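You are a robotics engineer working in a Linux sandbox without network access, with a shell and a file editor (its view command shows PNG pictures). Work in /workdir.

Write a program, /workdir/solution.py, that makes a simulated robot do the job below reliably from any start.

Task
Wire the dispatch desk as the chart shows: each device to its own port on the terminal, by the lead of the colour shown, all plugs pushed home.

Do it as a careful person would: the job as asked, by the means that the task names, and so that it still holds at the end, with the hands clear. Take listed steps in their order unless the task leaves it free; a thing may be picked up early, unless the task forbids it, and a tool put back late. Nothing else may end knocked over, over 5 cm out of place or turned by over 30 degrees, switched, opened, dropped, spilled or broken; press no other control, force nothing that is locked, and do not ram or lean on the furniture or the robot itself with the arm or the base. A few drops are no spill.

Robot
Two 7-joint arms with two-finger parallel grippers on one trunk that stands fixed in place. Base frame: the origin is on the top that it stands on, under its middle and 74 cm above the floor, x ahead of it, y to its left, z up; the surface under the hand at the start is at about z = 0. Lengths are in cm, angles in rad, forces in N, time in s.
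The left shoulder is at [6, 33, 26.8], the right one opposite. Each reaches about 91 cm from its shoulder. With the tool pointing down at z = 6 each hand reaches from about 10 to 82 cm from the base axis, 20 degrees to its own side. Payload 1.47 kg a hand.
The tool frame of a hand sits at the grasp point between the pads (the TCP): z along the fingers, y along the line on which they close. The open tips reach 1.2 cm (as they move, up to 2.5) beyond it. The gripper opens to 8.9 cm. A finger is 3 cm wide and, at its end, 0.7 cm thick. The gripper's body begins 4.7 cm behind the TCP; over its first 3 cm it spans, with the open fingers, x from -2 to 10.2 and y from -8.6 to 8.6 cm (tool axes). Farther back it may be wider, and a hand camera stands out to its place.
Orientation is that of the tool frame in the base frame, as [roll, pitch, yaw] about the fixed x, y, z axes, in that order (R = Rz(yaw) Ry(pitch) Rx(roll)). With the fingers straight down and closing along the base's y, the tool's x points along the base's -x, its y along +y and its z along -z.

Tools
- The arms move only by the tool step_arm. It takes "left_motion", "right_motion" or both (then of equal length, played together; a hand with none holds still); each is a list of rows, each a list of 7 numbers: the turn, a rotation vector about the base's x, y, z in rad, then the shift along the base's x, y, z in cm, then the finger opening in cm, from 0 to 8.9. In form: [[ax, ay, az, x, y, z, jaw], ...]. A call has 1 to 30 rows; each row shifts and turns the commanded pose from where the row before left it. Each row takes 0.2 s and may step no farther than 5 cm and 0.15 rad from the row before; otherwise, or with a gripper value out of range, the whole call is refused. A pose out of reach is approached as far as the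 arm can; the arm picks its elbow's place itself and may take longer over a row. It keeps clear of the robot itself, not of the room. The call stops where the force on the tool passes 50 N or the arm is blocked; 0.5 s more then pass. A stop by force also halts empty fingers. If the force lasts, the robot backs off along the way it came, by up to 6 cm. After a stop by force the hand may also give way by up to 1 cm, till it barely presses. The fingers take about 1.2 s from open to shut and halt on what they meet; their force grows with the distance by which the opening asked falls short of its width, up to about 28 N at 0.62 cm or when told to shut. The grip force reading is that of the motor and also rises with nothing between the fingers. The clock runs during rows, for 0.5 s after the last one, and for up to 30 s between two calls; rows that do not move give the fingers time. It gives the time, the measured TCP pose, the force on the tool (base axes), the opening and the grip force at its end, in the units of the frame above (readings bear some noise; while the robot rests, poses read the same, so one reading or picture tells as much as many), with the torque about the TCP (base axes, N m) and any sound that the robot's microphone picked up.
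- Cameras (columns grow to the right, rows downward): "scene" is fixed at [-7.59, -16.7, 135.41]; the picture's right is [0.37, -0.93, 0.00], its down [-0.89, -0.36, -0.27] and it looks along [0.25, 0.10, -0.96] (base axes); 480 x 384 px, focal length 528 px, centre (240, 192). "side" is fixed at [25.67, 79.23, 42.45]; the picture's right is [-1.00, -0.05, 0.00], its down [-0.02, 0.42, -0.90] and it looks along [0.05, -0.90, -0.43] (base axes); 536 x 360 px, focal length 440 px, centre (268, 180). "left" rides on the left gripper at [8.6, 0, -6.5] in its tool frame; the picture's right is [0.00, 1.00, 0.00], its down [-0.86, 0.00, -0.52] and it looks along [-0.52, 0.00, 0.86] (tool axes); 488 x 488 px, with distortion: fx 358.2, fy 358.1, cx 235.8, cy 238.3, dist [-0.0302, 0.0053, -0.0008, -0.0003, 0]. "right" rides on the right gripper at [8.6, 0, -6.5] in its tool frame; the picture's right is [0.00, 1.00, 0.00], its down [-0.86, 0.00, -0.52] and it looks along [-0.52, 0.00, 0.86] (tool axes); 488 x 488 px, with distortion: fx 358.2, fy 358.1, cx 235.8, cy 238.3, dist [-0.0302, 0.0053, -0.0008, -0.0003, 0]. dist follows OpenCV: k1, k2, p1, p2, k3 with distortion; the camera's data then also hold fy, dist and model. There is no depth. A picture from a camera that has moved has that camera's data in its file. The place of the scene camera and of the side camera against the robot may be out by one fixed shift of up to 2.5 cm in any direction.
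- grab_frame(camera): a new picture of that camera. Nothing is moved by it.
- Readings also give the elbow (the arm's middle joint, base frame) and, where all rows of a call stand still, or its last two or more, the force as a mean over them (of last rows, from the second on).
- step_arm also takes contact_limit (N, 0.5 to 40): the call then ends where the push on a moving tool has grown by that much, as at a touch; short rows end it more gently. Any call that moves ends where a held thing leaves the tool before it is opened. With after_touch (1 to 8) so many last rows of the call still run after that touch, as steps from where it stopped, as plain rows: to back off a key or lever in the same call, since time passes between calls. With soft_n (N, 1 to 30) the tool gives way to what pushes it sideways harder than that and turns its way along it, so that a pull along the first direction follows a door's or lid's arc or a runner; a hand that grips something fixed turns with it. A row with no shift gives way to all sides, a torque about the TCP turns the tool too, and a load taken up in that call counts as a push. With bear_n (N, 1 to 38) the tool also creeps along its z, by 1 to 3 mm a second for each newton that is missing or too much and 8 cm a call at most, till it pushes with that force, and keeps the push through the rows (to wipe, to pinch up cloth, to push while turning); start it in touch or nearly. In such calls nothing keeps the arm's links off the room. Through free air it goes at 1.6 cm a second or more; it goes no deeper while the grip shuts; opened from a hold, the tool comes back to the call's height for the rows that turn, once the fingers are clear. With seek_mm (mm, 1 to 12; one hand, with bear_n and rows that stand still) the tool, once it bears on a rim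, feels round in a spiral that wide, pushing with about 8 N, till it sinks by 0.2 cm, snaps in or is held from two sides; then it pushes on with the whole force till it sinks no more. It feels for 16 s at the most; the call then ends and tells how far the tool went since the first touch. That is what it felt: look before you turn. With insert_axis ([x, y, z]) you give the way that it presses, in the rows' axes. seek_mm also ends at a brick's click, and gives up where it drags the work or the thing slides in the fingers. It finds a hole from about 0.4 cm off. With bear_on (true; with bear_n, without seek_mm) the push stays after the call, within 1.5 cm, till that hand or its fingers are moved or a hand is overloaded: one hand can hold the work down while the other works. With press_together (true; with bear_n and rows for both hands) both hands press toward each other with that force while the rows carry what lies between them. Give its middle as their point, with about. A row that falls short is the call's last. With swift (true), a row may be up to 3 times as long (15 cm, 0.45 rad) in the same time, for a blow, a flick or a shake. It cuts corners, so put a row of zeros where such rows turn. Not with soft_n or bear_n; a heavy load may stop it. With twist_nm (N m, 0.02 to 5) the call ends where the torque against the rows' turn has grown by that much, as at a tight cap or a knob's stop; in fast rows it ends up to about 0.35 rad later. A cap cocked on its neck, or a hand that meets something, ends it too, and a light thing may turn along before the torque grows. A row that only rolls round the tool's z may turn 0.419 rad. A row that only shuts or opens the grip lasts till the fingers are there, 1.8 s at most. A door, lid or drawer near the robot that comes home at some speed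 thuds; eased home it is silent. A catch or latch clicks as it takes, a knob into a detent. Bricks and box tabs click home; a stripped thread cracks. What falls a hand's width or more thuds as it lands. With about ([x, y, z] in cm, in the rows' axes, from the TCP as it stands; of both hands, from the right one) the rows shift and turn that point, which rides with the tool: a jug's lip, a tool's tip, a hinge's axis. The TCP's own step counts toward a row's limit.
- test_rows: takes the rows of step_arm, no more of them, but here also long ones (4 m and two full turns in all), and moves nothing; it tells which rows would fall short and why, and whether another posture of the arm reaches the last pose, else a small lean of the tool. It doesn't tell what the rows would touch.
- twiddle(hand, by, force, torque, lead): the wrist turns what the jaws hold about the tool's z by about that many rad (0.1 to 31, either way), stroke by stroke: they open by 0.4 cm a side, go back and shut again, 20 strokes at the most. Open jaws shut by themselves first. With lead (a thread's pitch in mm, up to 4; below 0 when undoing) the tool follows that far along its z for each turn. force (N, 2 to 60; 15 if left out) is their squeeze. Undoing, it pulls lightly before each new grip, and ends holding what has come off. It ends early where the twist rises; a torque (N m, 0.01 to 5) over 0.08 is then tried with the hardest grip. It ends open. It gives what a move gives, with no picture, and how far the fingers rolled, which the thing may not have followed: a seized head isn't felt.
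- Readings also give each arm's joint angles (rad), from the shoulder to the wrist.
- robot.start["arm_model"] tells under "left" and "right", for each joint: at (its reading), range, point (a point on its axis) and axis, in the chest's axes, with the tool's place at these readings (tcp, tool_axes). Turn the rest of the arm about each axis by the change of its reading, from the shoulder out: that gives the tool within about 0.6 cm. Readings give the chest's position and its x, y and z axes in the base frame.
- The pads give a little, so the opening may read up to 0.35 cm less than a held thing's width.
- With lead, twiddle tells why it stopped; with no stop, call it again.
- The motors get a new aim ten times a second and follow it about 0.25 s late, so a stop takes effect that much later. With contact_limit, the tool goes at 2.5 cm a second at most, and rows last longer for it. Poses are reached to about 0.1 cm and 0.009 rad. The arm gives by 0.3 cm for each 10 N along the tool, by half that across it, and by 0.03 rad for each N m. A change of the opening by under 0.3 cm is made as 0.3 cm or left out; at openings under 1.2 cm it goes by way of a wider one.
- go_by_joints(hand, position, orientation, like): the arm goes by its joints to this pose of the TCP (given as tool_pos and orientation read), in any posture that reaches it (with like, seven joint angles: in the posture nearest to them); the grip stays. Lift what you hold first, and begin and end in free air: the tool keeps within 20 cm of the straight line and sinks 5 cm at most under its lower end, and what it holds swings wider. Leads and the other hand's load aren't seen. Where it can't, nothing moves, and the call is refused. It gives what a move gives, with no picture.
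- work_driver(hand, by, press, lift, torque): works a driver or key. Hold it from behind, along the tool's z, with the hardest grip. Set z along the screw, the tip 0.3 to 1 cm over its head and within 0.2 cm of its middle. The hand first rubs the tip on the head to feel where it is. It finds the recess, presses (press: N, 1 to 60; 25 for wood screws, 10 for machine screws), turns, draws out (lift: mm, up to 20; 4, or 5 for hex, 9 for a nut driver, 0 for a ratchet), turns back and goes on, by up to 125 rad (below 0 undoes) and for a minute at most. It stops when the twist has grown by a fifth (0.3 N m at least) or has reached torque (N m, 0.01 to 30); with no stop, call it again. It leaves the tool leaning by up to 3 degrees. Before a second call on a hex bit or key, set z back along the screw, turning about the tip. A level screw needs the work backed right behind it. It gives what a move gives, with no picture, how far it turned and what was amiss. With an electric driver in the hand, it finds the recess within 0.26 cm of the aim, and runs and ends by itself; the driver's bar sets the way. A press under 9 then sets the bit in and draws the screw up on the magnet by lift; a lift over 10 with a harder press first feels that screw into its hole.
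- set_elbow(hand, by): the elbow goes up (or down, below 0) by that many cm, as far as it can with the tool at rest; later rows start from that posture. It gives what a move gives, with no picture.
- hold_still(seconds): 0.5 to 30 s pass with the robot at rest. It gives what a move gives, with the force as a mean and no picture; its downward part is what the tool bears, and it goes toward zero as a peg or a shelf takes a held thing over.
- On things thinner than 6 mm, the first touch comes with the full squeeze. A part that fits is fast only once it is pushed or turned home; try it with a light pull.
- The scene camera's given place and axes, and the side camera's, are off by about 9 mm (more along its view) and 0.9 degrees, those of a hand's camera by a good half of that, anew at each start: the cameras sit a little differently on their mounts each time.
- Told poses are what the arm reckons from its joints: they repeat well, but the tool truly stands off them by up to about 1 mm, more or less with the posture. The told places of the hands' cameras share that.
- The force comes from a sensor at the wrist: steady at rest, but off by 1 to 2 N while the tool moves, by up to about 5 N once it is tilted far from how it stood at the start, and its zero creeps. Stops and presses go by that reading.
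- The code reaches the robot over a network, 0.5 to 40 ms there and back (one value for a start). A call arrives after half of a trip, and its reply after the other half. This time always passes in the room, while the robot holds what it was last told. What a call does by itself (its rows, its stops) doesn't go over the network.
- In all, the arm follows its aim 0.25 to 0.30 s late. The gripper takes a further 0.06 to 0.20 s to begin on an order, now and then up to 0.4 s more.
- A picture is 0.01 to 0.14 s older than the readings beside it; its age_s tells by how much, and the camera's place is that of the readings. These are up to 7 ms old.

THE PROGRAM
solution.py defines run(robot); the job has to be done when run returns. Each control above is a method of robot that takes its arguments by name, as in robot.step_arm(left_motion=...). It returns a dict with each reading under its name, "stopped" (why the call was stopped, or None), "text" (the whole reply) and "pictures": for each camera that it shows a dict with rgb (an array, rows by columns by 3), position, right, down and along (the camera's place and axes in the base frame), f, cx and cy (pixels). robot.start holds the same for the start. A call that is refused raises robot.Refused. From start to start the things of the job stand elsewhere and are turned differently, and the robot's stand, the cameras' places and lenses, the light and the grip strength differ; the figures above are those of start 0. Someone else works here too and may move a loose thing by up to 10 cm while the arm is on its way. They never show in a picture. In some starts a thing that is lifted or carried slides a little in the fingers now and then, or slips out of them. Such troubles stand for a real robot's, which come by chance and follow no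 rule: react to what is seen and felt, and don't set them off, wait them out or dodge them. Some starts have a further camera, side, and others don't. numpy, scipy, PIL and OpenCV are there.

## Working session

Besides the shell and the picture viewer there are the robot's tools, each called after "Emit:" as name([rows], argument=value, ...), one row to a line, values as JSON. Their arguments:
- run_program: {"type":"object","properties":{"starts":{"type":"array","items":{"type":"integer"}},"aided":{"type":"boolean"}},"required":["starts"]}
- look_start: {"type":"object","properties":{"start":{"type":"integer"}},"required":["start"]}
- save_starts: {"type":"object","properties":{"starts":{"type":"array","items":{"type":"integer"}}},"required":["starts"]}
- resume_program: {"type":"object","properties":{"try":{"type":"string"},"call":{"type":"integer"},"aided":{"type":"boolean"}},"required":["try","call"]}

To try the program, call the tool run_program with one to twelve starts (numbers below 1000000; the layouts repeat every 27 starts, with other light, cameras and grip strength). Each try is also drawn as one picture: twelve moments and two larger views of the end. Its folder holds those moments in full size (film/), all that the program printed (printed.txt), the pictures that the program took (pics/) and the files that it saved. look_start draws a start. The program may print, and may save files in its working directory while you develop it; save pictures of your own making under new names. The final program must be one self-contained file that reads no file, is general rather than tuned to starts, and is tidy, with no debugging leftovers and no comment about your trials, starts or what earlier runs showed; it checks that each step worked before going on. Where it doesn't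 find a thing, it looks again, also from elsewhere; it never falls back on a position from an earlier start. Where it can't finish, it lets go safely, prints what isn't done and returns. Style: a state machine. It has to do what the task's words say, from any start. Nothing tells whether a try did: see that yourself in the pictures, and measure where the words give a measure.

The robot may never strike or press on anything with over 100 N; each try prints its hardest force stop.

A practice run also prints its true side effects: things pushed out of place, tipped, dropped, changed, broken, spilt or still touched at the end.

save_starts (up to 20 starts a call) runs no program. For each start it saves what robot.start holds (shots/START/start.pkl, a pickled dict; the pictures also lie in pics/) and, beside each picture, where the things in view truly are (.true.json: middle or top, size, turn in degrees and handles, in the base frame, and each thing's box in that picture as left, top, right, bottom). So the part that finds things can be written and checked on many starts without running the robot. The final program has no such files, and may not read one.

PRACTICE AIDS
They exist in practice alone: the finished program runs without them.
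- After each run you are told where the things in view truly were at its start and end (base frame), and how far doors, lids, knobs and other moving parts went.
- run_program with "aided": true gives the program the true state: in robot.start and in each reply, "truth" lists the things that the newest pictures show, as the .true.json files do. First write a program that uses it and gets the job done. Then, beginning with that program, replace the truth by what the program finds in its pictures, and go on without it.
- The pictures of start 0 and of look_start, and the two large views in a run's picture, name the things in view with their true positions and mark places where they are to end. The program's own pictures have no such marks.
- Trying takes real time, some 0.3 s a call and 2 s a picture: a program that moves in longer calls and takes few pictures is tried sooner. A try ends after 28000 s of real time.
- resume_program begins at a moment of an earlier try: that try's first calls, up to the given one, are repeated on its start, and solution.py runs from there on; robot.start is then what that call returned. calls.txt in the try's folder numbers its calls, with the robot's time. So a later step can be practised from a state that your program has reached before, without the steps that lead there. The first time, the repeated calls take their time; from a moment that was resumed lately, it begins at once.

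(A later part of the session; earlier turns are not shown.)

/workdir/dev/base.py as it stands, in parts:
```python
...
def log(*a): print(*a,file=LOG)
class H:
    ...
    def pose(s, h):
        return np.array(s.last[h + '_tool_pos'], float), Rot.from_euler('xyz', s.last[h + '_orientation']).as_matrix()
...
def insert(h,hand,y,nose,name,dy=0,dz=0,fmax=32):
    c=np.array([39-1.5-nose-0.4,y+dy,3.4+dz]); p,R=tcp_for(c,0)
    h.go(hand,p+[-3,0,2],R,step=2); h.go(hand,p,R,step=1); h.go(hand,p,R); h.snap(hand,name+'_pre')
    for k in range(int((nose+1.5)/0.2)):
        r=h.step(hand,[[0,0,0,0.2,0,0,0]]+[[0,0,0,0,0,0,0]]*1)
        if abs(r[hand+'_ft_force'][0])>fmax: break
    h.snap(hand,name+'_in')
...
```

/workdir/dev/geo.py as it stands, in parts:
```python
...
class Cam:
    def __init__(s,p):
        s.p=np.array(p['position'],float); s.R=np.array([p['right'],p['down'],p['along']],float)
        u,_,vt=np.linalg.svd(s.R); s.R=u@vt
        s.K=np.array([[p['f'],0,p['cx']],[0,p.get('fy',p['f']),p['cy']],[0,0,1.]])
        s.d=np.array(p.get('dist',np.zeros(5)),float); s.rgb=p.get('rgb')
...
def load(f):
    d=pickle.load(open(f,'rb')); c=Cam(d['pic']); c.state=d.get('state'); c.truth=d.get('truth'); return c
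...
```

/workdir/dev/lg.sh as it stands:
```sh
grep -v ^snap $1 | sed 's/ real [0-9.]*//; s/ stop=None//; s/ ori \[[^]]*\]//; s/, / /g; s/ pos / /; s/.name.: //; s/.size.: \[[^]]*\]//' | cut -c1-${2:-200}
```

Emit:
run_program(starts=[0,27,54,81,108,135], aided=true)

```text
start 0: the program ran to its end; ended at 52 s after 47 calls; force stops 0; side effects: none; picture: runs/007_start0/film.png
truly, at the start (base frame, cm): blue lead middle [33.5, -5.5, 0.5]; blue plug middle [35.4, 17.7, 0.8], turned -6.0 degrees; blue plug middle [30.3, -28.5, 0.8], turned 171.0 degrees; green lead middle [17.1, -25.1, 0.3]; green plug middle [14.7, -7.3, 0.8], turned 8.0 degrees; green plug middle [19.5, -42.9, 0.8], turned -172.0 degrees; red lead middle [34.5, 8.3, 0.3]; red plug middle [32.4, 26.0, 0.8], turned 6.0 degrees; red plug middle [36.4, -9.5, 0.8], turned -175.0 degrees; white lead middle [32.3, -16.5, 0.3]; white plug middle [31.5, 2.5, 0.8], turned -6.0 degrees; white plug middle [32.6, -35.4, 0.8], turned 170.0 degrees; yellow lead middle [21.5, 15.0, 0.3]; yellow plug middle [22.7, 34.6, 0.8], turned -4.0 degrees; yellow plug middle [20.2, -4.6, 0.8], turned 176.0 degrees; wiring chart middle [64.2, -3.5, 13.3], turned -92.0 degrees
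truly, at the end (base frame, cm): blue lead middle [33.5, -5.5, 0.5]; blue plug middle [35.4, 17.7, 0.8], turned -6.0 degrees; blue plug middle [30.3, -28.5, 0.8], turned 171.0 degrees; green lead middle [14.7, 2.3, 0.3]; green plug middle [24.1, 15.7, 0.8], turned -53.0 degrees; green plug middle [17.3, -13.5, 0.8], turned -139.0 degrees; red lead middle [34.5, 8.3, 0.3]; red plug middle [32.4, 26.0, 0.8], turned 6.0 degrees; red plug middle [36.4, -9.5, 0.8], turned -175.0 degrees; white lead middle [32.3, -16.5, 0.3]; white plug middle [31.5, 2.5, 0.8], turned -6.0 degrees; white plug middle [32.6, -35.4, 0.8], turned 170.0 degrees; yellow lead middle [21.5, 15.0, 0.3]; yellow plug middle [22.7, 34.6, 0.8], turned -4.0 degrees; yellow plug middle [20.2, -4.6, 0.8], turned 175.0 degrees; wiring chart middle [64.2, -3.5, 13.3], turned -92.0 degrees

start 27: the program ran to its end; ended at 55 s after 47 calls; force stops 0; side effects: none; picture: runs/007_start27/film.png
truly, at the start (base frame, cm): blue lead middle [33.5, -5.5, 0.5]; blue plug middle [35.4, 17.7, 0.8], turned -6.0 degrees; blue plug middle [30.3, -28.5, 0.8], turned 171.0 degrees; green lead middle [17.1, -25.1, 0.3]; green plug middle [14.7, -7.3, 0.8], turned 8.0 degrees; green plug middle [19.5, -42.9, 0.8], turned -172.0 degrees; red lead middle [34.5, 8.3, 0.3]; red plug middle [32.4, 26.0, 0.8], turned 6.0 degrees; red plug middle [36.4, -9.5, 0.8], turned -175.0 degrees; white lead middle [32.3, -16.5, 0.3]; white plug middle [31.5, 2.5, 0.8], turned -6.0 degrees; white plug middle [32.6, -35.4, 0.8], turned 170.0 degrees; yellow lead middle [21.5, 15.0, 0.3]; yellow plug middle [22.7, 34.6, 0.8], turned -4.0 degrees; yellow plug middle [20.2, -4.6, 0.8], turned 176.0 degrees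; wiring chart middle [64.2, -3.5, 13.3], turned -92.0 degrees
truly, at the end (base frame, cm): blue lead middle [33.5, -5.5, 0.5]; blue plug middle [35.4, 17.7, 0.8], turned -6.0 degrees; blue plug middle [30.3, -28.5, 0.8], turned 171.0 degrees; green lead middle [14.7, 2.3, 0.3]; green plug middle [23.8, 15.9, 0.8], turned -51.0 degrees; green plug middle [17.3, -13.7, 0.8], turned -140.0 degrees; red lead middle [34.5, 8.3, 0.3]; red plug middle [32.4, 26.0, 0.8], turned 6.0 degrees; red plug middle [36.4, -9.5, 0.8], turned -175.0 degrees; white lead middle [32.3, -16.5, 0.3]; white plug middle [31.5, 2.5, 0.8], turned -6.0 degrees; white plug middle [32.6, -35.4, 0.8], turned 170.0 degrees; yellow lead middle [21.5, 15.0, 0.3]; yellow plug middle [22.7, 34.6, 0.8], turned -4.0 degrees; yellow plug middle [20.2, -4.6, 0.8], turned 175.0 degrees; wiring chart middle [64.2, -3.5, 13.3], turned -92.0 degrees

start 54: the program ran to its end; ended at 57 s after 47 calls; force stops 0; side effects: none; picture: runs/007_start54/film.png
truly, at the start (base frame, cm): blue lead middle [33.5, -5.5, 0.5]; blue plug middle [35.4, 17.7, 0.8], turned -6.0 degrees; blue plug middle [30.3, -28.5, 0.8], turned 171.0 degrees; green lead middle [17.1, -25.1, 0.3]; green plug middle [14.7, -7.3, 0.8], turned 8.0 degrees; green plug middle [19.5, -42.9, 0.8], turned -172.0 degrees; red lead middle [34.5, 8.3, 0.3]; red plug middle [32.4, 26.0, 0.8], turned 6.0 degrees; red plug middle [36.4, -9.5, 0.8], turned -175.0 degrees; white lead middle [32.3, -16.5, 0.3]; white plug middle [31.5, 2.5, 0.8], turned -6.0 degrees; white plug middle [32.6, -35.4, 0.8], turned 170.0 degrees; yellow lead middle [21.5, 15.0, 0.3]; yellow plug middle [22.7, 34.6, 0.8], turned -4.0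 degrees; yellow plug middle [20.2, -4.6, 0.8], turned 176.0 degrees; wiring chart middle [64.2, -3.6, 13.3], turned -92.0 degrees
truly, at the end (base frame, cm): blue lead middle [33.5, -5.5, 0.5]; blue plug middle [35.4, 17.7, 0.8], turned -6.0 degrees; blue plug middle [30.3, -28.5, 0.8], turned 171.0 degrees; green lead middle [14.4, 1.4, 0.3]; green plug middle [23.8, 14.4, 0.8], turned -55.0 degrees; green plug middle [18.0, -13.7, 0.8], turned -131.0 degrees; red lead middle [34.5, 8.3, 0.3]; red plug middle [32.4, 26.0, 0.8], turned 6.0 degrees; red plug middle [36.4, -9.5, 0.8], turned -175.0 degrees; white lead middle [32.3, -16.5, 0.3]; white plug middle [31.5, 2.5, 0.8], turned -6.0 degrees; white plug middle [32.6, -35.4, 0.8], turned 170.0 degrees; yellow lead middle [21.6, 15.0, 0.3]; yellow plug middle [22.7, 34.6, 0.8], turned -4.0 degrees; yellow plug middle [20.3, -4.6, 0.8], turned 174.0 degrees; wiring chart middle [64.2, -3.6, 13.3], turned -92.0 degrees

start 81: the program ran to its end; ended at 55 s after 47 calls; force stops 0; side effects: none; picture: runs/007_start81/film.png
truly, at the start (base frame, cm): blue lead middle [33.5, -5.5, 0.5]; blue plug middle [35.4, 17.7, 0.8], turned -6.0 degrees; blue plug middle [30.3, -28.5, 0.8], turned 171.0 degrees; green lead middle [17.1, -25.1, 0.3]; green plug middle [14.7, -7.3, 0.8], turned 8.0 degrees; green plug middle [19.5, -42.9, 0.8], turned -172.0 degrees; red lead middle [34.5, 8.3, 0.3]; red plug middle [32.4, 26.0, 0.8], turned 6.0 degrees; red plug middle [36.4, -9.5, 0.8], turned -175.0 degrees; white lead middle [32.3, -16.5, 0.3]; white plug middle [31.5, 2.5, 0.8], turned -6.0 degrees; white plug middle [32.6, -35.4, 0.8], turned 170.0 degrees; yellow lead middle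 [21.5, 15.0, 0.3]; yellow plug middle [22.7, 34.6, 0.8], turned -4.0 degrees; yellow plug middle [20.2, -4.6, 0.8], turned 176.0 degrees; wiring chart middle [64.2, -3.6, 13.3], turned -92.0 degrees
truly, at the end (base frame, cm): blue lead middle [33.5, -5.5, 0.5]; blue plug middle [35.4, 17.7, 0.8], turned -6.0 degrees; blue plug middle [30.3, -28.5, 0.8], turned 171.0 degrees; green lead middle [14.6, 2.1, 0.3]; green plug middle [23.5, 16.0, 0.8], turned -49.0 degrees; green plug middle [17.9, -13.5, 0.8], turned -136.0 degrees; red lead middle [34.5, 8.3, 0.3]; red plug middle [32.4, 26.0, 0.8], turned 6.0 degrees; red plug middle [36.4, -9.5, 0.8], turned -175.0 degrees; white lead middle [32.3, -16.5, 0.3]; white plug middle [31.5, 2.5, 0.8], turned -6.0 degrees; white plug middle [32.6, -35.4, 0.8], turned 170.0 degrees; yellow lead middle [21.5, 15.0, 0.3]; yellow plug middle [22.7, 34.6, 0.8], turned -4.0 degrees; yellow plug middle [20.3, -4.6, 0.8], turned 174.0 degrees; wiring chart middle [64.2, -3.6, 13.3], turned -92.0 degrees

start 108: the program ran to its end; ended at 57 s after 47 calls; force stops 0; side effects: none; picture: runs/007_start108/film.png
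truly, at the start (base frame, cm): blue lead middle [33.5, -5.5, 0.5]; blue plug middle [35.4, 17.7, 0.8], turned -6.0 degrees; blue plug middle [30.3, -28.5, 0.8], turned 171.0 degrees; green lead middle [17.1, -25.1, 0.3]; green plug middle [14.7, -7.3, 0.8], turned 8.0 degrees; green plug middle [19.5, -42.9, 0.8], turned -172.0 degrees; red lead middle [34.5, 8.3, 0.3]; red plug middle [32.4, 26.0, 0.8], turned 6.0 degrees; red plug middle [36.4, -9.5, 0.8], turned -175.0 degrees; white lead middle [32.3, -16.5, 0.3]; white plug middle [31.5, 2.5, 0.8], turned -6.0 degrees; white plug middle [32.6, -35.4, 0.8], turned 170.0 degrees; yellow lead middle [21.5, 15.0, 0.3]; yellow plug middle [22.7, 34.6, 0.8], turned -4.0 degrees; yellow plug middle [20.2, -4.6, 0.8], turned 176.0 degrees; wiring chart middle [64.2, -3.5, 13.3], turned -92.0 degrees
truly, at the end (base frame, cm): blue lead middle [33.5, -5.5, 0.5]; blue plug middle [35.4, 17.7, 0.8], turned -6.0 degrees; blue plug middle [30.3, -28.5, 0.8], turned 171.0 degrees; green lead middle [14.6, 2.0, 0.3]; green plug middle [23.5, 15.7, 0.8], turned -50.0 degrees; green plug middle [18.0, -13.6, 0.8], turned -135.0 degrees; red lead middle [34.5, 8.3, 0.3]; red plug middle [32.4, 26.0, 0.8], turned 6.0 degrees; red plug middle [36.4, -9.5, 0.8], turned -175.0 degrees; white lead middle [32.3, -16.5, 0.3]; white plug middle [31.5, 2.5, 0.8], turned -6.0 degrees; white plug middle [32.6, -35.4, 0.8], turned 170.0 degrees; yellow lead middle [21.5, 15.0, 0.3]; yellow plug middle [22.7, 34.6, 0.8], turned -4.0 degrees; yellow plug middle [20.3, -4.6, 0.8], turned 174.0 degrees; wiring chart middle [64.2, -3.5, 13.3], turned -92.0 degrees

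start 135: the program ran to its end; ended at 54 s after 47 calls; force stops 0; side effects: none; picture: runs/007_start135/film.png
truly, at the start (base frame, cm): blue lead middle [33.5, -5.5, 0.5]; blue plug middle [35.4, 17.7, 0.8], turned -6.0 degrees; blue plug middle [30.3, -28.5, 0.8], turned 171.0 degrees; green lead middle [17.1, -25.1, 0.3]; green plug middle [14.7, -7.3, 0.8], turned 8.0 degrees; green plug middle [19.5, -42.9, 0.8], turned -172.0 degrees; red lead middle [34.5, 8.3, 0.3]; red plug middle [32.4, 26.0, 0.8], turned 6.0 degrees; red plug middle [36.4, -9.5, 0.8], turned -175.0 degrees; white lead middle [32.3, -16.5, 0.3]; white plug middle [31.5, 2.5, 0.8], turned -6.0 degrees; white plug middle [32.6, -35.4, 0.8], turned 170.0 degrees; yellow lead middle [21.5, 15.0, 0.3]; yellow plug middle [22.7, 34.6, 0.8], turned -4.0 degrees; yellow plug middle [20.2, -4.6, 0.8], turned 176.0 degrees; wiring chart middle [64.2, -3.5, 13.3], turned -92.0 degrees
truly, at the end (base frame, cm): blue lead middle [33.5, -5.5, 0.5]; blue plug middle [35.4, 17.7, 0.8], turned -6.0 degrees; blue plug middle [30.3, -28.5, 0.8], turned 171.0 degrees; green lead middle [13.8, 1.3, 0.3]; green plug middle [23.8, 13.6, 0.8], turned -60.0 degrees; green plug middle [17.3, -13.6, 0.8], turned -131.0 degrees; red lead middle [34.5, 8.3, 0.3]; red plug middle [32.4, 26.0, 0.8], turned 6.0 degrees; red plug middle [36.4, -9.5, 0.8], turned -175.0 degrees; white lead middle [32.3, -16.5, 0.3]; white plug middle [31.5, 2.5, 0.8], turned -6.0 degrees; white plug middle [32.6, -35.4, 0.8], turned 170.0 degrees; yellow lead middle [21.5, 15.0, 0.3]; yellow plug middle [22.7, 34.6, 0.8], turned -4.0 degrees; yellow plug middle [20.3, -4.6, 0.8], turned 174.0 degrees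; wiring chart middle [64.2, -3.5, 13.3], turned -92.0 degrees
```

```bash
cd /workdir; sh dev/lg.sh runs/007_start0/log.txt 330 | sed 's/ T \[[^]]*\]//' | tail -n +9; for s in 27 54 81 108 135; do echo == $s; sh dev/lg.sh runs/007_start$s/log.txt 200 | sed 's/ T \[[^]]*\]//' | grep -v '^\[' | grep -v offset | head -12; done
```

```text
[13.8] left [14.82 -8.15 7.66] F [0.0 0.3 -0.2] w 1.71 g 27.9
   rel [-0.52 -0.01  2.12] [14.7 -7.2 5.7] 8.0 91 [4.9 6.5]
[16.0] left [25.57 19.25 7.99] F [0.1 -0.5 -0.4] w 1.71 g 27.9
   rel [-0.52  0.04  2.14] [26.0 20.1 6.0] -30.0 90 [5.2 6.8]
[18.0] left [30.14 17.0 7.96] F [0.1 0.3 -0.2] w 1.71 g 27.6
   rel [-0.54  0.01  2.11] [31.1 17.0 6.0] -90.0 90 [5.2 6.8]
[18.8] left [31.56 16.94 5.39] F [-0.2 -0.2 -0.1] w 1.71 g 28.2
   rel [-0.49  0.05  2.15] [32.5 17.0 3.4] -89.0 91 [2.6 4.2]
[19.6] left [35.44 17.04 5.39] F [-0.1 0.1 -0.2] w 1.71 g 27.9
offset 0 0.1
[21.3] left [35.8 17.03 5.39] F [-0.3 0.3 0.2] w 1.71 g 27.5 stop=stopped in row 5 (left hand): the force on the tool changed by as much as was asked; the commanded pose now lies on the row's line as far along as the tool got
     ["stopped in row 5 (left hand): the force on the tool changed by as much as was asked; the commanded pose now lies on the row's line as far along as the tool got"]
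[22.1] left [35.39 17.0 5.29] F [0.1 0.1 -0.4] w 1.71 g 27.7
offset 0 -0.1
[23.4] left [35.61 16.96 5.21] F [-4.4 1.5 6.2] w 1.71 g 27.4 stop=stopped in row 4 (left hand): the force on the tool changed by as much as was asked; the commanded pose now lies on the row's line as far along as the tool got
     ["stopped in row 4 (left hand): the force on the tool changed by as much as was asked; the commanded pose now lies on the row's line as far along as the tool got"]
[24.1] left [35.42 17.04 5.58] F [0.1 0.2 -0.6] w 1.71 g 27.6
offset 0 0.18
[25.8] left [35.71 17.08 5.38] F [0.1 -0.3 -2.7] w 1.71 g 27.6 stop=stopped in row 5 (left hand): the force on the tool changed by as much as was asked; the commanded pose now lies on the row's line as far along as the tool got
     ["stopped in row 5 (left hand): the force on the tool changed by as much as was asked; the commanded pose now lies on the row's line as far along as the tool got"]
[26.6] left [35.44 16.96 5.42] F [0.3 0.0 -0.4] w 1.71 g 28.1
offset 0 -0.18
[28.3] left [35.81 16.99 5.35] F [0.5 -0.2 -0.7] w 1.68 g 28.0 stop=stopped in row 5 (left hand): the force on the tool changed by as much as was asked; the commanded pose now lies on the row's line as far along as the tool got
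     ["stopped in row 5 (left hand): the force on the tool changed by as much as was asked; the commanded pose now lies on the row's line as far along as the tool got"]
[29.1] left [35.38 17.04 5.31] F [0.0 0.2 -0.4] w 1.68 g 27.3
offset 0.1 0
[30.4] left [35.68 17.04 5.37] F [0.1 0.0 0.4] w 1.68 g 27.8 stop=stopped in row 4 (left hand): the force on the tool changed by as much as was asked; the commanded pose now lies on the row's line as far along as the tool got
     ["stopped in row 4 (left hand): the force on the tool changed by as much as was asked; the commanded pose now lies on the row's line as far along as the tool got"]
[31.2] left [35.33 17.19 5.35] F [0.0 0.1 -0.6] w 1.68 g 28.5
offset 0.18 0
[32.9] left [35.66 17.24 5.32] F [-0.4 0.0 -0.5] w 1.68 g 28.0 stop=stopped in row 5 (left hand): the force on the tool changed by as much as was asked; the commanded pose now lies on the row's line as far along as the tool got
     ["stopped in row 5 (left hand): the force on the tool changed by as much as was asked; the commanded pose now lies on the row's line as far along as the tool got"]
[33.6] left [35.43 16.94 5.12] F [-0.2 0.1 -0.4] w 1.68 g 28.2
offset 0 -0.26
[35.3] left [35.63 17.02 5.02] F [-0.3 0.2 -0.3] w 1.68 g 27.8 stop=stopped in row 5 (left hand): the force on the tool changed by as much as was asked; the commanded pose now lies on the row's line as far along as the tool got
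     ["stopped in row 5 (left hand): the force on the tool changed by as much as was asked; the commanded pose now lies on the row's line as far along as the tool got"]
[36.0] left [35.47 17.16 5.72] F [-0.3 0.1 -0.6] w 1.68 g 28.3
seek
[41.0] left [36.75 17.08 5.61] F [-0.5 0.2 -1.0] w 1.71 g 28.0 stop=stopped in row 5 (left hand): it sank and bears again or is held from two sides; the commanded pose is now the measured one
     ['the left tool went since the first touch: [1.09 -0.09 0.03]' 'heard: snap' 'stopped in row 5 (left hand): it sank and bears again or is held from two sides; the commanded pose is now the measured one']
   rel [-0.46  0.04  2.06] [37.4 17.1 3.6] -91.0 86 [2.6 4.5]
[42.3] left [36.75 17.07 5.61] F [-0.3 0.8 -0.1] w 1.71 g 28.1 stop=stopped in row 3 (left hand): the force on the tool changed by as much as was asked; the commanded pose now lies on the row's line as far along as the tool got
     ["stopped in row 3 (left hand): the force on the tool changed by as much as was asked; the commanded pose now lies on the row's line as far along as the tool got"]
pull
[43.2] left [36.74 17.07 5.6] F [5.1 0.5 -2.7] w 1.71 g 27.7
   rel [-0.46  0.05  2.15] [37.4 17.1 3.5] -91.0 86 [2.6 4.5]
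[44.2] left [36.73 17.07 5.6] F [7.2 1.3 -3.5] w 1.71 g 27.8
   rel [-0.47  0.04  2.15] [37.4 17.1 3.5] -91.0 86 [2.6 4.5]
[45.2] left [36.72 17.06 5.59] F [12.2 1.3 -6.3] w 1.71 g 28.2
   rel [-0.47  0.05  2.15] [37.4 17.1 3.5] -91.0 86 [2.6 4.5]
[46.1] left [36.68 17.06 5.59] F [17.5 0.6 -11.0] w 1.71 g 27.8
   rel [-0.41  0.06  2.14] [37.3 17.1 3.5] -91.0 86 [2.6 4.5]
[47.1] left [36.6 17.05 5.58] F [20.9 0.4 -12.8] w 1.71 g 28.0
   rel [-0.38 -0.03  2.13] [37.2 17.0 3.5] -91.0 86 [2.6 4.5]
[49.9] left [22.87 11.1 9.07] F [-0.2 0.3 -0.2] w 1.71 g 27.8
     ['heard: pop']
   rel [-0.46 -0.04  2.1 ] [23.2 11.9 7.1] -21.0 91 [6.2 7.9]
[51.5] left [22.87 11.11 9.05] F [-0.2 0.2 -0.1] w 3.99 g 0.2
[52.3] left [22.87 11.11 9.05] F [-0.1 0.4 -0.2] w 3.99 g 0.1
   rel [-3.02  0.4   9.02] [24.1 15.7 0.8] -53.0 90 [0.0 1.6]
== 27
   rel [-0.38  0.04  2.13] [14.7 -7.4 5.7] 8.0 91 [4.9 6.6]
   rel [-0.34 -0.03  2.16] [26.0 20.0 6.0] -30.0 90 [5.2 6.8]
   rel [-0.4  -0.03  2.11] [30.9 16.9 5.9] -90.0 90 [5.1 6.7]
   rel [-0.4   0.03  2.13] [32.4 17.0 3.4] -89.0 90 [2.6 4.2]
     ["stopped in row 3 (left hand): the force on the tool changed by as much as was asked; the commanded pose now lies on the row's line as far along as the tool got"]
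     ["stopped in row 5 (left hand): the force on the tool changed by as much as was asked; the commanded pose now lies on the row's line as far along as the tool got"]
     ["stopped in row 5 (left hand): the force on the tool changed by as much as was asked; the commanded pose now lies on the row's line as far along as the tool got"]
     ["stopped in row 5 (left hand): the force on the tool changed by as much as was asked; the commanded pose now lies on the row's line as far along as the tool got"]
     ["stopped in row 5 (left hand): the force on the tool changed by as much as was asked; the commanded pose now lies on the row's line as far along as the tool got"]
seek
     ['the left tool went since the first touch: [1.04 -0.15 -0.08]' 'heard: snap' 'stopped in row 5 (left hand): it sank and bears again or is held from two sides; the commanded pose is now the measu
   rel [-0.31 -0.03  2.14] [37.4 17.0 3.5] -90.0 86 [2.6 4.5]
== 54
   rel [-0.38 -0.04  2.1 ] [14.7 -7.3 5.7] 8.0 90 [4.9 6.5]
   rel [-0.38  0.06  2.1 ] [26.0 20.0 5.9] -30.0 91 [5.1 6.7]
   rel [-0.41 -0.05  2.17] [30.9 16.9 5.9] -89.0 90 [5.1 6.8]
   rel [-0.4   0.    2.13] [32.5 17.0 3.4] -90.0 90 [2.6 4.3]
     ["stopped in row 5 (left hand): the force on the tool changed by as much as was asked; the commanded pose now lies on the row's line as far along as the tool got"]
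     ["stopped in row 5 (left hand): the force on the tool changed by as much as was asked; the commanded pose now lies on the row's line as far along as the tool got"]
     ["stopped in row 5 (left hand): the force on the tool changed by as much as was asked; the commanded pose now lies on the row's line as far along as the tool got"]
     ["stopped in row 4 (left hand): the force on the tool changed by as much as was asked; the commanded pose now lies on the row's line as far along as the tool got"]
     ["stopped in row 5 (left hand): the force on the tool changed by as much as was asked; the commanded pose now lies on the row's line as far along as the tool got"]
     ["stopped in row 5 (left hand): the force on the tool changed by as much as was asked; the commanded pose now lies on the row's line as far along as the tool got"]
     ["stopped in row 5 (left hand): the force on the tool changed by as much as was asked; the commanded pose now lies on the row's line as far along as the tool got"]
seek
== 81
   rel [-0.44 -0.03  2.12] [14.7 -7.3 5.8] 8.0 90 [5.0 6.6]
   rel [-0.41  0.02  2.15] [26.0 20.0 5.9] -30.0 90 [5.1 6.8]
   rel [-0.38 -0.06  2.13] [30.8 16.9 5.9] -90.0 90 [5.1 6.7]
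   rel [-0.41 -0.    2.09] [32.5 16.9 3.5] -90.0 90 [2.7 4.3]
     ["stopped in row 5 (left hand): the force on the tool changed by as much as was asked; the commanded pose now lies on the row's line as far along as the tool got"]
     ["stopped in row 4 (left hand): the force on the tool changed by as much as was asked; the commanded pose now lies on the row's line as far along as the tool got"]
     ["stopped in row 5 (left hand): the force on the tool changed by as much as was asked; the commanded pose now lies on the row's line as far along as the tool got"]
     ["stopped in row 4 (left hand): the force on the tool changed by as much as was asked; the commanded pose now lies on the row's line as far along as the tool got"]
     ["stopped in row 5 (left hand): the force on the tool changed by as much as was asked; the commanded pose now lies on the row's line as far along as the tool got"]
     ["stopped in row 5 (left hand): the force on the tool changed by as much as was asked; the commanded pose now lies on the row's line as far along as the tool got"]
     ["stopped in row 4 (left hand): the force on the tool changed by as much as was asked; the commanded pose now lies on the row's line as far along as the tool got"]
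seek
== 108
   rel [-0.51 -0.01  2.16] [14.7 -7.2 5.7] 9.0 90 [4.9 6.5]
   rel [-0.46 -0.04  2.07] [26.0 20.1 6.0] -29.0 90 [5.2 6.8]
   rel [-0.5  -0.07  2.12] [31.1 16.8 6.0] -90.0 90 [5.2 6.8]
   rel [-0.5  -0.    2.15] [32.5 17.0 3.4] -89.0 90 [2.6 4.2]
     ["stopped in row 5 (left hand): the force on the tool changed by as much as was asked; the commanded pose now lies on the row's line as far along as the tool got"]
     ["stopped in row 3 (left hand): the force on the tool changed by as much as was asked; the commanded pose now lies on the row's line as far along as the tool got"]
     ["stopped in row 5 (left hand): the force on the tool changed by as much as was asked; the commanded pose now lies on the row's line as far along as the tool got"]
     ["stopped in row 3 (left hand): the force on the tool changed by as much as was asked; the commanded pose now lies on the row's line as far along as the tool got"]
     ["stopped in row 5 (left hand): the force on the tool changed by as much as was asked; the commanded pose now lies on the row's line as far along as the tool got"]
     ["stopped in row 5 (left hand): the force on the tool changed by as much as was asked; the commanded pose now lies on the row's line as far along as the tool got"]
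     ["stopped in row 5 (left hand): the force on the tool changed by as much as was asked; the commanded pose now lies on the row's line as far along as the tool got"]
seek
== 135
     ["stopped in row 4 (left hand): the force on the tool changed by as much as was asked; the commanded pose now lies on the row's line as far along as the tool got"]
   rel [-0.33  0.08  2.16] [14.6 -7.3 5.7] 8.0 90 [4.9 6.5]
   rel [-0.27  0.05  2.15] [25.9 19.9 5.9] -30.0 92 [5.0 6.8]
   rel [-0.23 -0.03  2.16] [30.8 16.9 5.9] -90.0 92 [5.0 6.8]
   rel [-0.16  0.02  2.11] [32.1 17.0 3.3] -90.0 92 [2.4 4.2]
     ["stopped in row 5 (left hand): the force on the tool changed by as much as was asked; the commanded pose now lies on the row's line as far along as the tool got"]
     ["stopped in row 5 (left hand): the force on the tool changed by as much as was asked; the commanded pose now lies on the row's line as far along as the tool got"]
     ["stopped in row 5 (left hand): the force on the tool changed by as much as was asked; the commanded pose now lies on the row's line as far along as the tool got"]
     ["stopped in row 5 (left hand): the force on the tool changed by as much as was asked; the commanded pose now lies on the row's line as far along as the tool got"]
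seek
     ['the left tool went since the first touch: [1.08 -0.14 0.0]' 'heard: snap' 'stopped in row 5 (left hand): it sank and bears again or is held from two sides; the commanded pose is now the measure
   rel [-0.18 -0.03  2.17] [37.4 17.0 3.5] -90.0 87 [2.6 4.5]
```

```bash
mkdir -p /workdir/src; cd /workdir; cat > src/a_head.py <<'E'
"""Wire the dispatch desk as its chart shows.

Lengths are in cm, angles in rad unless a name says degrees, forces in N. The base frame has x
ahead, y to the left and z up; the desk top is z = 0. A plug's heading is the direction in which
its nose points; the sockets face the robot, so a plug goes in at heading 0.
"""
from dataclasses import dataclass, field

import cv2
import numpy as np
from scipy import ndimage, sparse
from scipy.optimize import least_squares
from scipy.sparse.csgraph import dijkstra
from scipy.spatial import cKDTree
from scipy.spatial.transform import Rotation

HANDS = ("left", "right")
SIDE = {"left": 1, "right": -1}
OTHER = {"left": "right", "right": "left"}
COLOURS = ("red", "yellow", "green", "blue", "white")
UP = np.array([0.0, 0.0, 1.0])

# The parts, as built.
BODY_HALF = np.array([1.5, 0.8, 0.8])     # plug body: along its axis, across, up
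BODY_ROUNDING = 0.15
BOOT_END = 2.5                            # from the body's middle back to where the cable begins
CABLE_RADIUS = 0.2
SOCKET_SIZE = {"slot": (1.35, 0.6), "round": (0.7, 0.7), "jack": (1.32, 0.92)}
NOSE_LENGTH = {"slot": 0.9, "round": 1.0, "jack": 1.3}
PORT_PITCH = 3.6

# The hand.
CAMERA_PLACE = np.array([8.6, 0.0, -6.5])
CAMERA_AXES = np.array([[0.0, 1.0, 0.0], [-0.85624, 0.0, -0.51658], [-0.51658, 0.0, 0.85624]])
FINGER_HALF_WIDTH = 1.6


def unit(heading):
    return np.array([np.cos(heading), np.sin(heading), 0.0])


def wrap(angle):
    return (angle + np.pi) % (2 * np.pi) - np.pi


def spin(axis, angle):
    return Rotation.from_euler(axis, angle).as_matrix()


def tool_axes(heading, lean=0.0, roll=0.0):
    """Tool pointing down with its camera behind it; lean swings the fingers toward the heading."""
    return spin("z", heading) @ spin("x", roll) @ spin("y", -lean) @ np.diag([-1.0, 1.0, -1.0])


def tip_reach(opening):
    """How far the finger tips stand beyond the TCP; the fingers swing on links 5.5 cm long."""
    return np.sqrt(5.5 ** 2 - (opening / 2 - 0.9) ** 2) - 3.13


def sample(image, uv, order=1):
    return ndimage.map_coordinates(image, [uv[..., 1], uv[..., 0]], order=order, mode="nearest")

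E
cat > src/b_view.py <<'E'

# ------------------------------------------------------------------------------------ cameras

class View:
    """A picture of a hand camera, with the camera's true mounting applied to its told pose."""

    def __init__(self, picture, mount, opening):
        self.rgb = np.asarray(picture["rgb"])
        self.opening = opening
        self.focal = np.array([picture["f"], picture.get("fy", picture["f"])], float)
        self.centre = np.array([picture["cx"], picture["cy"]], float)
        self.dist = np.array(picture.get("dist", np.zeros(5)), float)
        told = np.array([picture["right"], picture["down"], picture["along"]], float)
        self.tool_axes = Rotation.from_matrix(told.T @ CAMERA_AXES).as_matrix()
        self.tool_place = np.array(picture["position"], float) - self.tool_axes @ CAMERA_PLACE
        self.set_mount(mount)

    def set_mount(self, mount):
        """mount: shift and rotation vector of the camera against its told pose, in its own axes."""
        self.place = self.from_tool(CAMERA_PLACE + mount[:3] @ CAMERA_AXES)
        self.axes = Rotation.from_rotvec(mount[3:6]).as_matrix().T @ CAMERA_AXES @ self.tool_axes.T

    def from_tool(self, points):
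        return self.tool_place + points @ self.tool_axes.T

    def project(self, points):
        local = (points - self.place) @ self.axes.T
        depth = np.maximum(local[..., 2], 1e-3)
        x, y = np.clip(local[..., 0] / depth, -1.5, 1.5), np.clip(local[..., 1] / depth, -1.5, 1.5)
        k1, k2, p1, p2, k3 = self.dist
        r2 = x * x + y * y
        gain = 1 + r2 * (k1 + r2 * (k2 + r2 * k3))
        bent = np.stack([x * gain + 2 * p1 * x * y + p2 * (r2 + 2 * x * x),
                         y * gain + 2 * p2 * x * y + p1 * (r2 + 2 * y * y)], -1)
        return bent * self.focal + self.centre

    def rays(self, uv):
        matrix = np.array([[self.focal[0], 0, self.centre[0]], [0, self.focal[1], self.centre[1]], [0, 0, 1]])
        flat = cv2.undistortPoints(np.asarray(uv, float).reshape(-1, 1, 2), matrix, self.dist)[:, 0]
        return (np.c_[flat, np.ones(len(flat))] @ self.axes).reshape(np.shape(uv)[:-1] + (3,))

    def onto_plane(self, uv, axis, level):
        rays = self.rays(uv)
        return self.place + rays * ((level - self.place[axis]) / rays[..., axis])[..., None]

    def warp(self, image, points):
        uv = self.project(points).astype(np.float32)
        return cv2.remap(image, uv[..., 0], uv[..., 1], cv2.INTER_LINEAR)

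    def clear_of_fingers(self, margin=0.15):
        """Mask of the pixels that the hand's own fingers don't cover."""
        mask = np.ones(self.rgb.shape[:2], np.uint8)
        blocks = (((-1.6, 1.6), (0.0, 0.72), (-4.0, 0.0)), ((-0.8, 0.8), (0.7, 1.45), (-4.0, -0.8)),
                  ((-1.7, 1.7), (0.4, 2.1), (-5.2, -3.5)), ((-1.7, 1.7), (1.0, 4.5), (-7.5, -5.0)))
        for sign in (1, -1):
            for spans in blocks:
                grown = [(low - margin, high + margin) for low, high in spans]
                corners = np.stack(np.meshgrid(*grown), -1).reshape(-1, 3)
                corners = (corners + [0, self.opening / 2, tip_reach(self.opening)]) * [1, sign, 1]
                outline = cv2.convexHull(self.project(self.from_tool(corners)).astype(np.int32))
                cv2.fillConvexPoly(mask, outline, 0)
        mask[:2], mask[-2:], mask[:, :2], mask[:, -2:] = 0, 0, 0, 0
        return mask


def edge_offsets(strength, spots):
    """Where each row of strength peaks, to a fraction of the spacing of spots, and how high."""
    rows = np.arange(len(strength))
    best = np.clip(strength.argmax(1), 1, len(spots) - 2)
    before, peak, after = (strength[rows, best + k] for k in (-1, 0, 1))
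    shift = np.clip(0.5 * (before - after) / np.minimum(before - 2 * peak + after, -1e-9), -1, 1)
    inner = (peak >= before) & (peak >= after)
    return spots[best] + shift * (spots[1] - spots[0]), peak * inner


# Outline edges of one finger, from the middle of its pad's tip: ends and outward direction.
FINGER_EDGES = (((1.498, 0.30, 0.0), (1.498, 0.58, 0.0), (0, 0, 1)),
                ((-1.1, 0.012, 0.013), (1.0, 0.012, 0.013), (0, -1, 1)),
                ((-1.469, 0.012, -3.2), (-1.469, 0.012, -0.35), (0, -1, 0)),
                ((1.588, 0.706, -1.1), (1.588, 0.706, -0.35), (0, 1, 0)))


def finger_outline(view, opening):
    """Points on the fingers' outline in the picture, with their outward normals."""
    points, along, outward = [], [], []
    for sign in (1, -1):
        mirror = np.array([1, sign, 1])
        for start, end, normal in FINGER_EDGES:
            count = max(6, int(np.linalg.norm(np.subtract(end, start)) / 0.15))
            points.append((np.linspace(start, end, count) + [0, opening / 2, tip_reach(opening)]) * mirror)
            along.append(np.tile(np.subtract(end, start) * mirror, (count, 1)))
            outward.append(np.tile(normal * mirror, (count, 1)))
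    points, along, outward = np.vstack(points), np.vstack(along), np.vstack(outward)
    uv = view.project(view.from_tool(points))
    tangent = view.project(view.from_tool(points + 0.01 * along)) - uv
    normals = np.c_[-tangent[:, 1], tangent[:, 0]] / np.linalg.norm(tangent, axis=1, keepdims=True)
    normals *= np.sign(np.sum(normals * (view.project(view.from_tool(points + 0.01 * outward)) - uv), 1))[:, None]
    return points, uv, normals


def calibrate_mount(views):
    """Find how a hand's camera sits on its mount from the outline of the hand's black fingers."""
    greys = [view.rgb.astype(np.float32).mean(2) for view in views]
    steps = np.arange(-1.8, 1.81, 0.12)
    shifts = np.stack(np.meshgrid(steps, steps, steps), -1).reshape(-1, 3)
    score = np.zeros(len(shifts))
    for view, grey in zip(views, greys):
        view.set_mount(np.zeros(6))
        points, _, normals = finger_outline(view, view.opening)
        shade = np.log(cv2.GaussianBlur(grey, (0, 0), 2.0) + 10)
        uv = view.project(view.from_tool(points[::3])[None] - (shifts @ view.axes)[:, None])
        contrast = sample(shade, uv + 4 * normals[::3], 0) - sample(shade, uv - 4 * normals[::3], 0)
        score += np.clip(contrast, -0.3, 0.6).mean(1)
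    guess = np.r_[shifts[score.argmax()], np.zeros(3 + len(views))]
    smooth = [cv2.GaussianBlur(grey, (0, 0), 0.8) for grey in greys]

    def outlines(params):
        for view, slack in zip(views, params[6:]):
            view.set_mount(params[:6])
            yield finger_outline(view, view.opening + slack)[1:]

    for reach in (7, 4, 2.5):
        spots = np.arange(-reach, reach + 0.01, 0.5)
        seen = []
        for grey, (uv, normals) in zip(smooth, outlines(guess)):
            profile = sample(grey, uv[:, None] + spots[:, None] * normals[:, None], 3)
            offsets, peaks = edge_offsets(np.gradient(profile, axis=1), spots)
            good = (peaks > 3) & (uv.min(1) > reach) & (uv.max(1) < len(grey) - reach)
            seen.append((uv + offsets[:, None] * normals, normals, good))

        def misfit(params):
            gaps = np.concatenate([np.sum((uv - found) * normals, 1)[good]
                                   for (uv, _), (found, normals, good) in zip(outlines(params), seen)])
            robust = np.sign(gaps) * np.sqrt(np.log1p((gaps / (0.12 * reach)) ** 2))
            return np.r_[robust / 2, params[:3] / 0.6, params[3:6] / 0.005, params[6:] / 0.03]

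        fit = least_squares(misfit, guess, x_scale=np.r_[[0.1] * 3, [0.005] * 3, [0.03] * len(views)])
        guess = fit.x
    for view in views:
        view.set_mount(guess[:6])
    total = sum(len(good) for _, _, good in seen)
    return guess[:6], np.sum(np.abs(fit.fun[:-len(guess)]) < 0.5) / total

E
cat > dev/t_cal.py <<'E'
import sys,pickle,time; sys.path.insert(0,'/workdir/dev')
exec(open('/workdir/src/a_head.py').read()+open('/workdir/src/b_view.py').read())
BA=pickle.load(open('/workdir/dev/ba.pkl','rb'))
np.set_printoptions(precision=3,suppress=True,linewidth=160)
def lv(f,h,m=np.zeros(6)):
    d=pickle.load(open(f,'rb')); return View(d['pic'],m,d['state'][h+'_gripper_width'])
if __name__=='__main__':
  for st in (0,27,54):
    for h in HANDS:
        ref=BA[st,h,6][2:]; o=[]
        for js in ([8.9],[7],[8.9,5],[7,3.5]):
            t=time.time(); m,q=calibrate_mount([lv(f'/workdir/runs/004_start{st}/jaw_{h}_{j}.pkl',h) for j in js])
            o.append(f'{np.round((m-ref)[:3]*10,1)}{np.round(np.degrees((m-ref)[3:]),2)} {q:.2f}')
        print(st,h,*o,round(time.time()-t,1))
  M={}
  for s in range(27):
    d=pickle.load(open(f'/workdir/shots/{s}/start.pkl','rb'))
    for h in HANDS:
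        M[s,h]=calibrate_mount([View(d['pictures'][h],np.zeros(6),d[h+'_gripper_width'])])
  pickle.dump(M,open('/workdir/dev/mounts.pkl','wb'))
  A=np.array([m for m,q in M.values()]); print(A.std(0),abs(A).max(0),np.array([q for m,q in M.values()]))
E
python3 dev/t_cal.py
```

```text
0 left [-0.7  0.3 -0.2][ 0.2   0.17 -0.12] 0.98 [-0.5  0.3 -0.3][ 0.18  0.13 -0.07] 1.00 [-0.5  0.2 -0.2][ 0.16  0.09 -0.08] 0.99 [-0.5  0.3 -0.3][ 0.19  0.12 -0.06] 0.99 0.4
0 right [ 0.8 -0.4  0.1][ 0.05 -0.33  0.12] 0.87 [ 0.7 -0.4  0.1][ 0.03 -0.31  0.13] 0.96 [ 0.5 -0.5  0.1][-0.02 -0.21  0.09] 0.93 [ 0.5 -0.5  0.1][-0.01 -0.2   0.1 ] 0.98 0.4
27 left [ 0.4 -0.3 -0.1][ 0.02 -0.14  0.02] 0.98 [ 0.4 -0.2 -0.2][ 0.01 -0.12  0.03] 1.00 [ 0.3 -0.4 -0.2][-0.1  -0.1   0.01] 0.99 [ 0.3 -0.2 -0.1][ 0.02 -0.08  0.02] 0.98 0.4
27 right [ 0.2  0.6 -0.1][ 0.34 -0.2   0.  ] 0.98 [ 0.2  0.6 -0.2][ 0.32 -0.2   0.01] 1.00 [ 0.1  0.4 -0.2][ 0.27 -0.14 -0.01] 0.99 [ 0.1  0.6 -0.2][ 0.32 -0.13  0.  ] 0.99 0.3
54 left [-1.   0.4  0.4][ 0.23  0.22 -0.08] 1.00 [-1.   0.5  0.3][ 0.25  0.22 -0.07] 1.00 [-0.8  0.2  0.4][ 0.09  0.16 -0.05] 1.00 [-0.8  0.4  0.3][ 0.18  0.14 -0.04] 1.00 0.4
54 right [-0.6 -0.6 -0. ][ 0.    0.08 -0.22] 0.89 [-0.7 -0.7 -0.2][-0.03  0.12 -0.22] 0.98 [-0.7 -0.6 -0.1][ 0.04  0.15 -0.23] 0.94 [-0.7 -0.7 -0.2][-0.05  0.16 -0.22] 0.98 0.3
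[0.33  0.357 0.64  0.001 0.003 0.005] [0.846 1.08  1.267 0.003 0.007 0.017] [0.856 0.711 0.744 0.889 0.789 0.778 0.689 0.722 0.889 0.711 0.8   0.722 0.811 0.867 0.756 0.989 0.8   0.811 0.744 0.778 0.678 0.756 0.867 0.678 0.778 0.778
 0.944 0.644 0.911 0.7   0.778 0.9   0.978 0.7   0.789 0.844 0.911 0.744 0.889 0.944 0.878 0.889 0.956 0.889 0.867 0.8   0.778 0.733 0.778 0.822 0.889 0.744
 0.744 1.   ]
```

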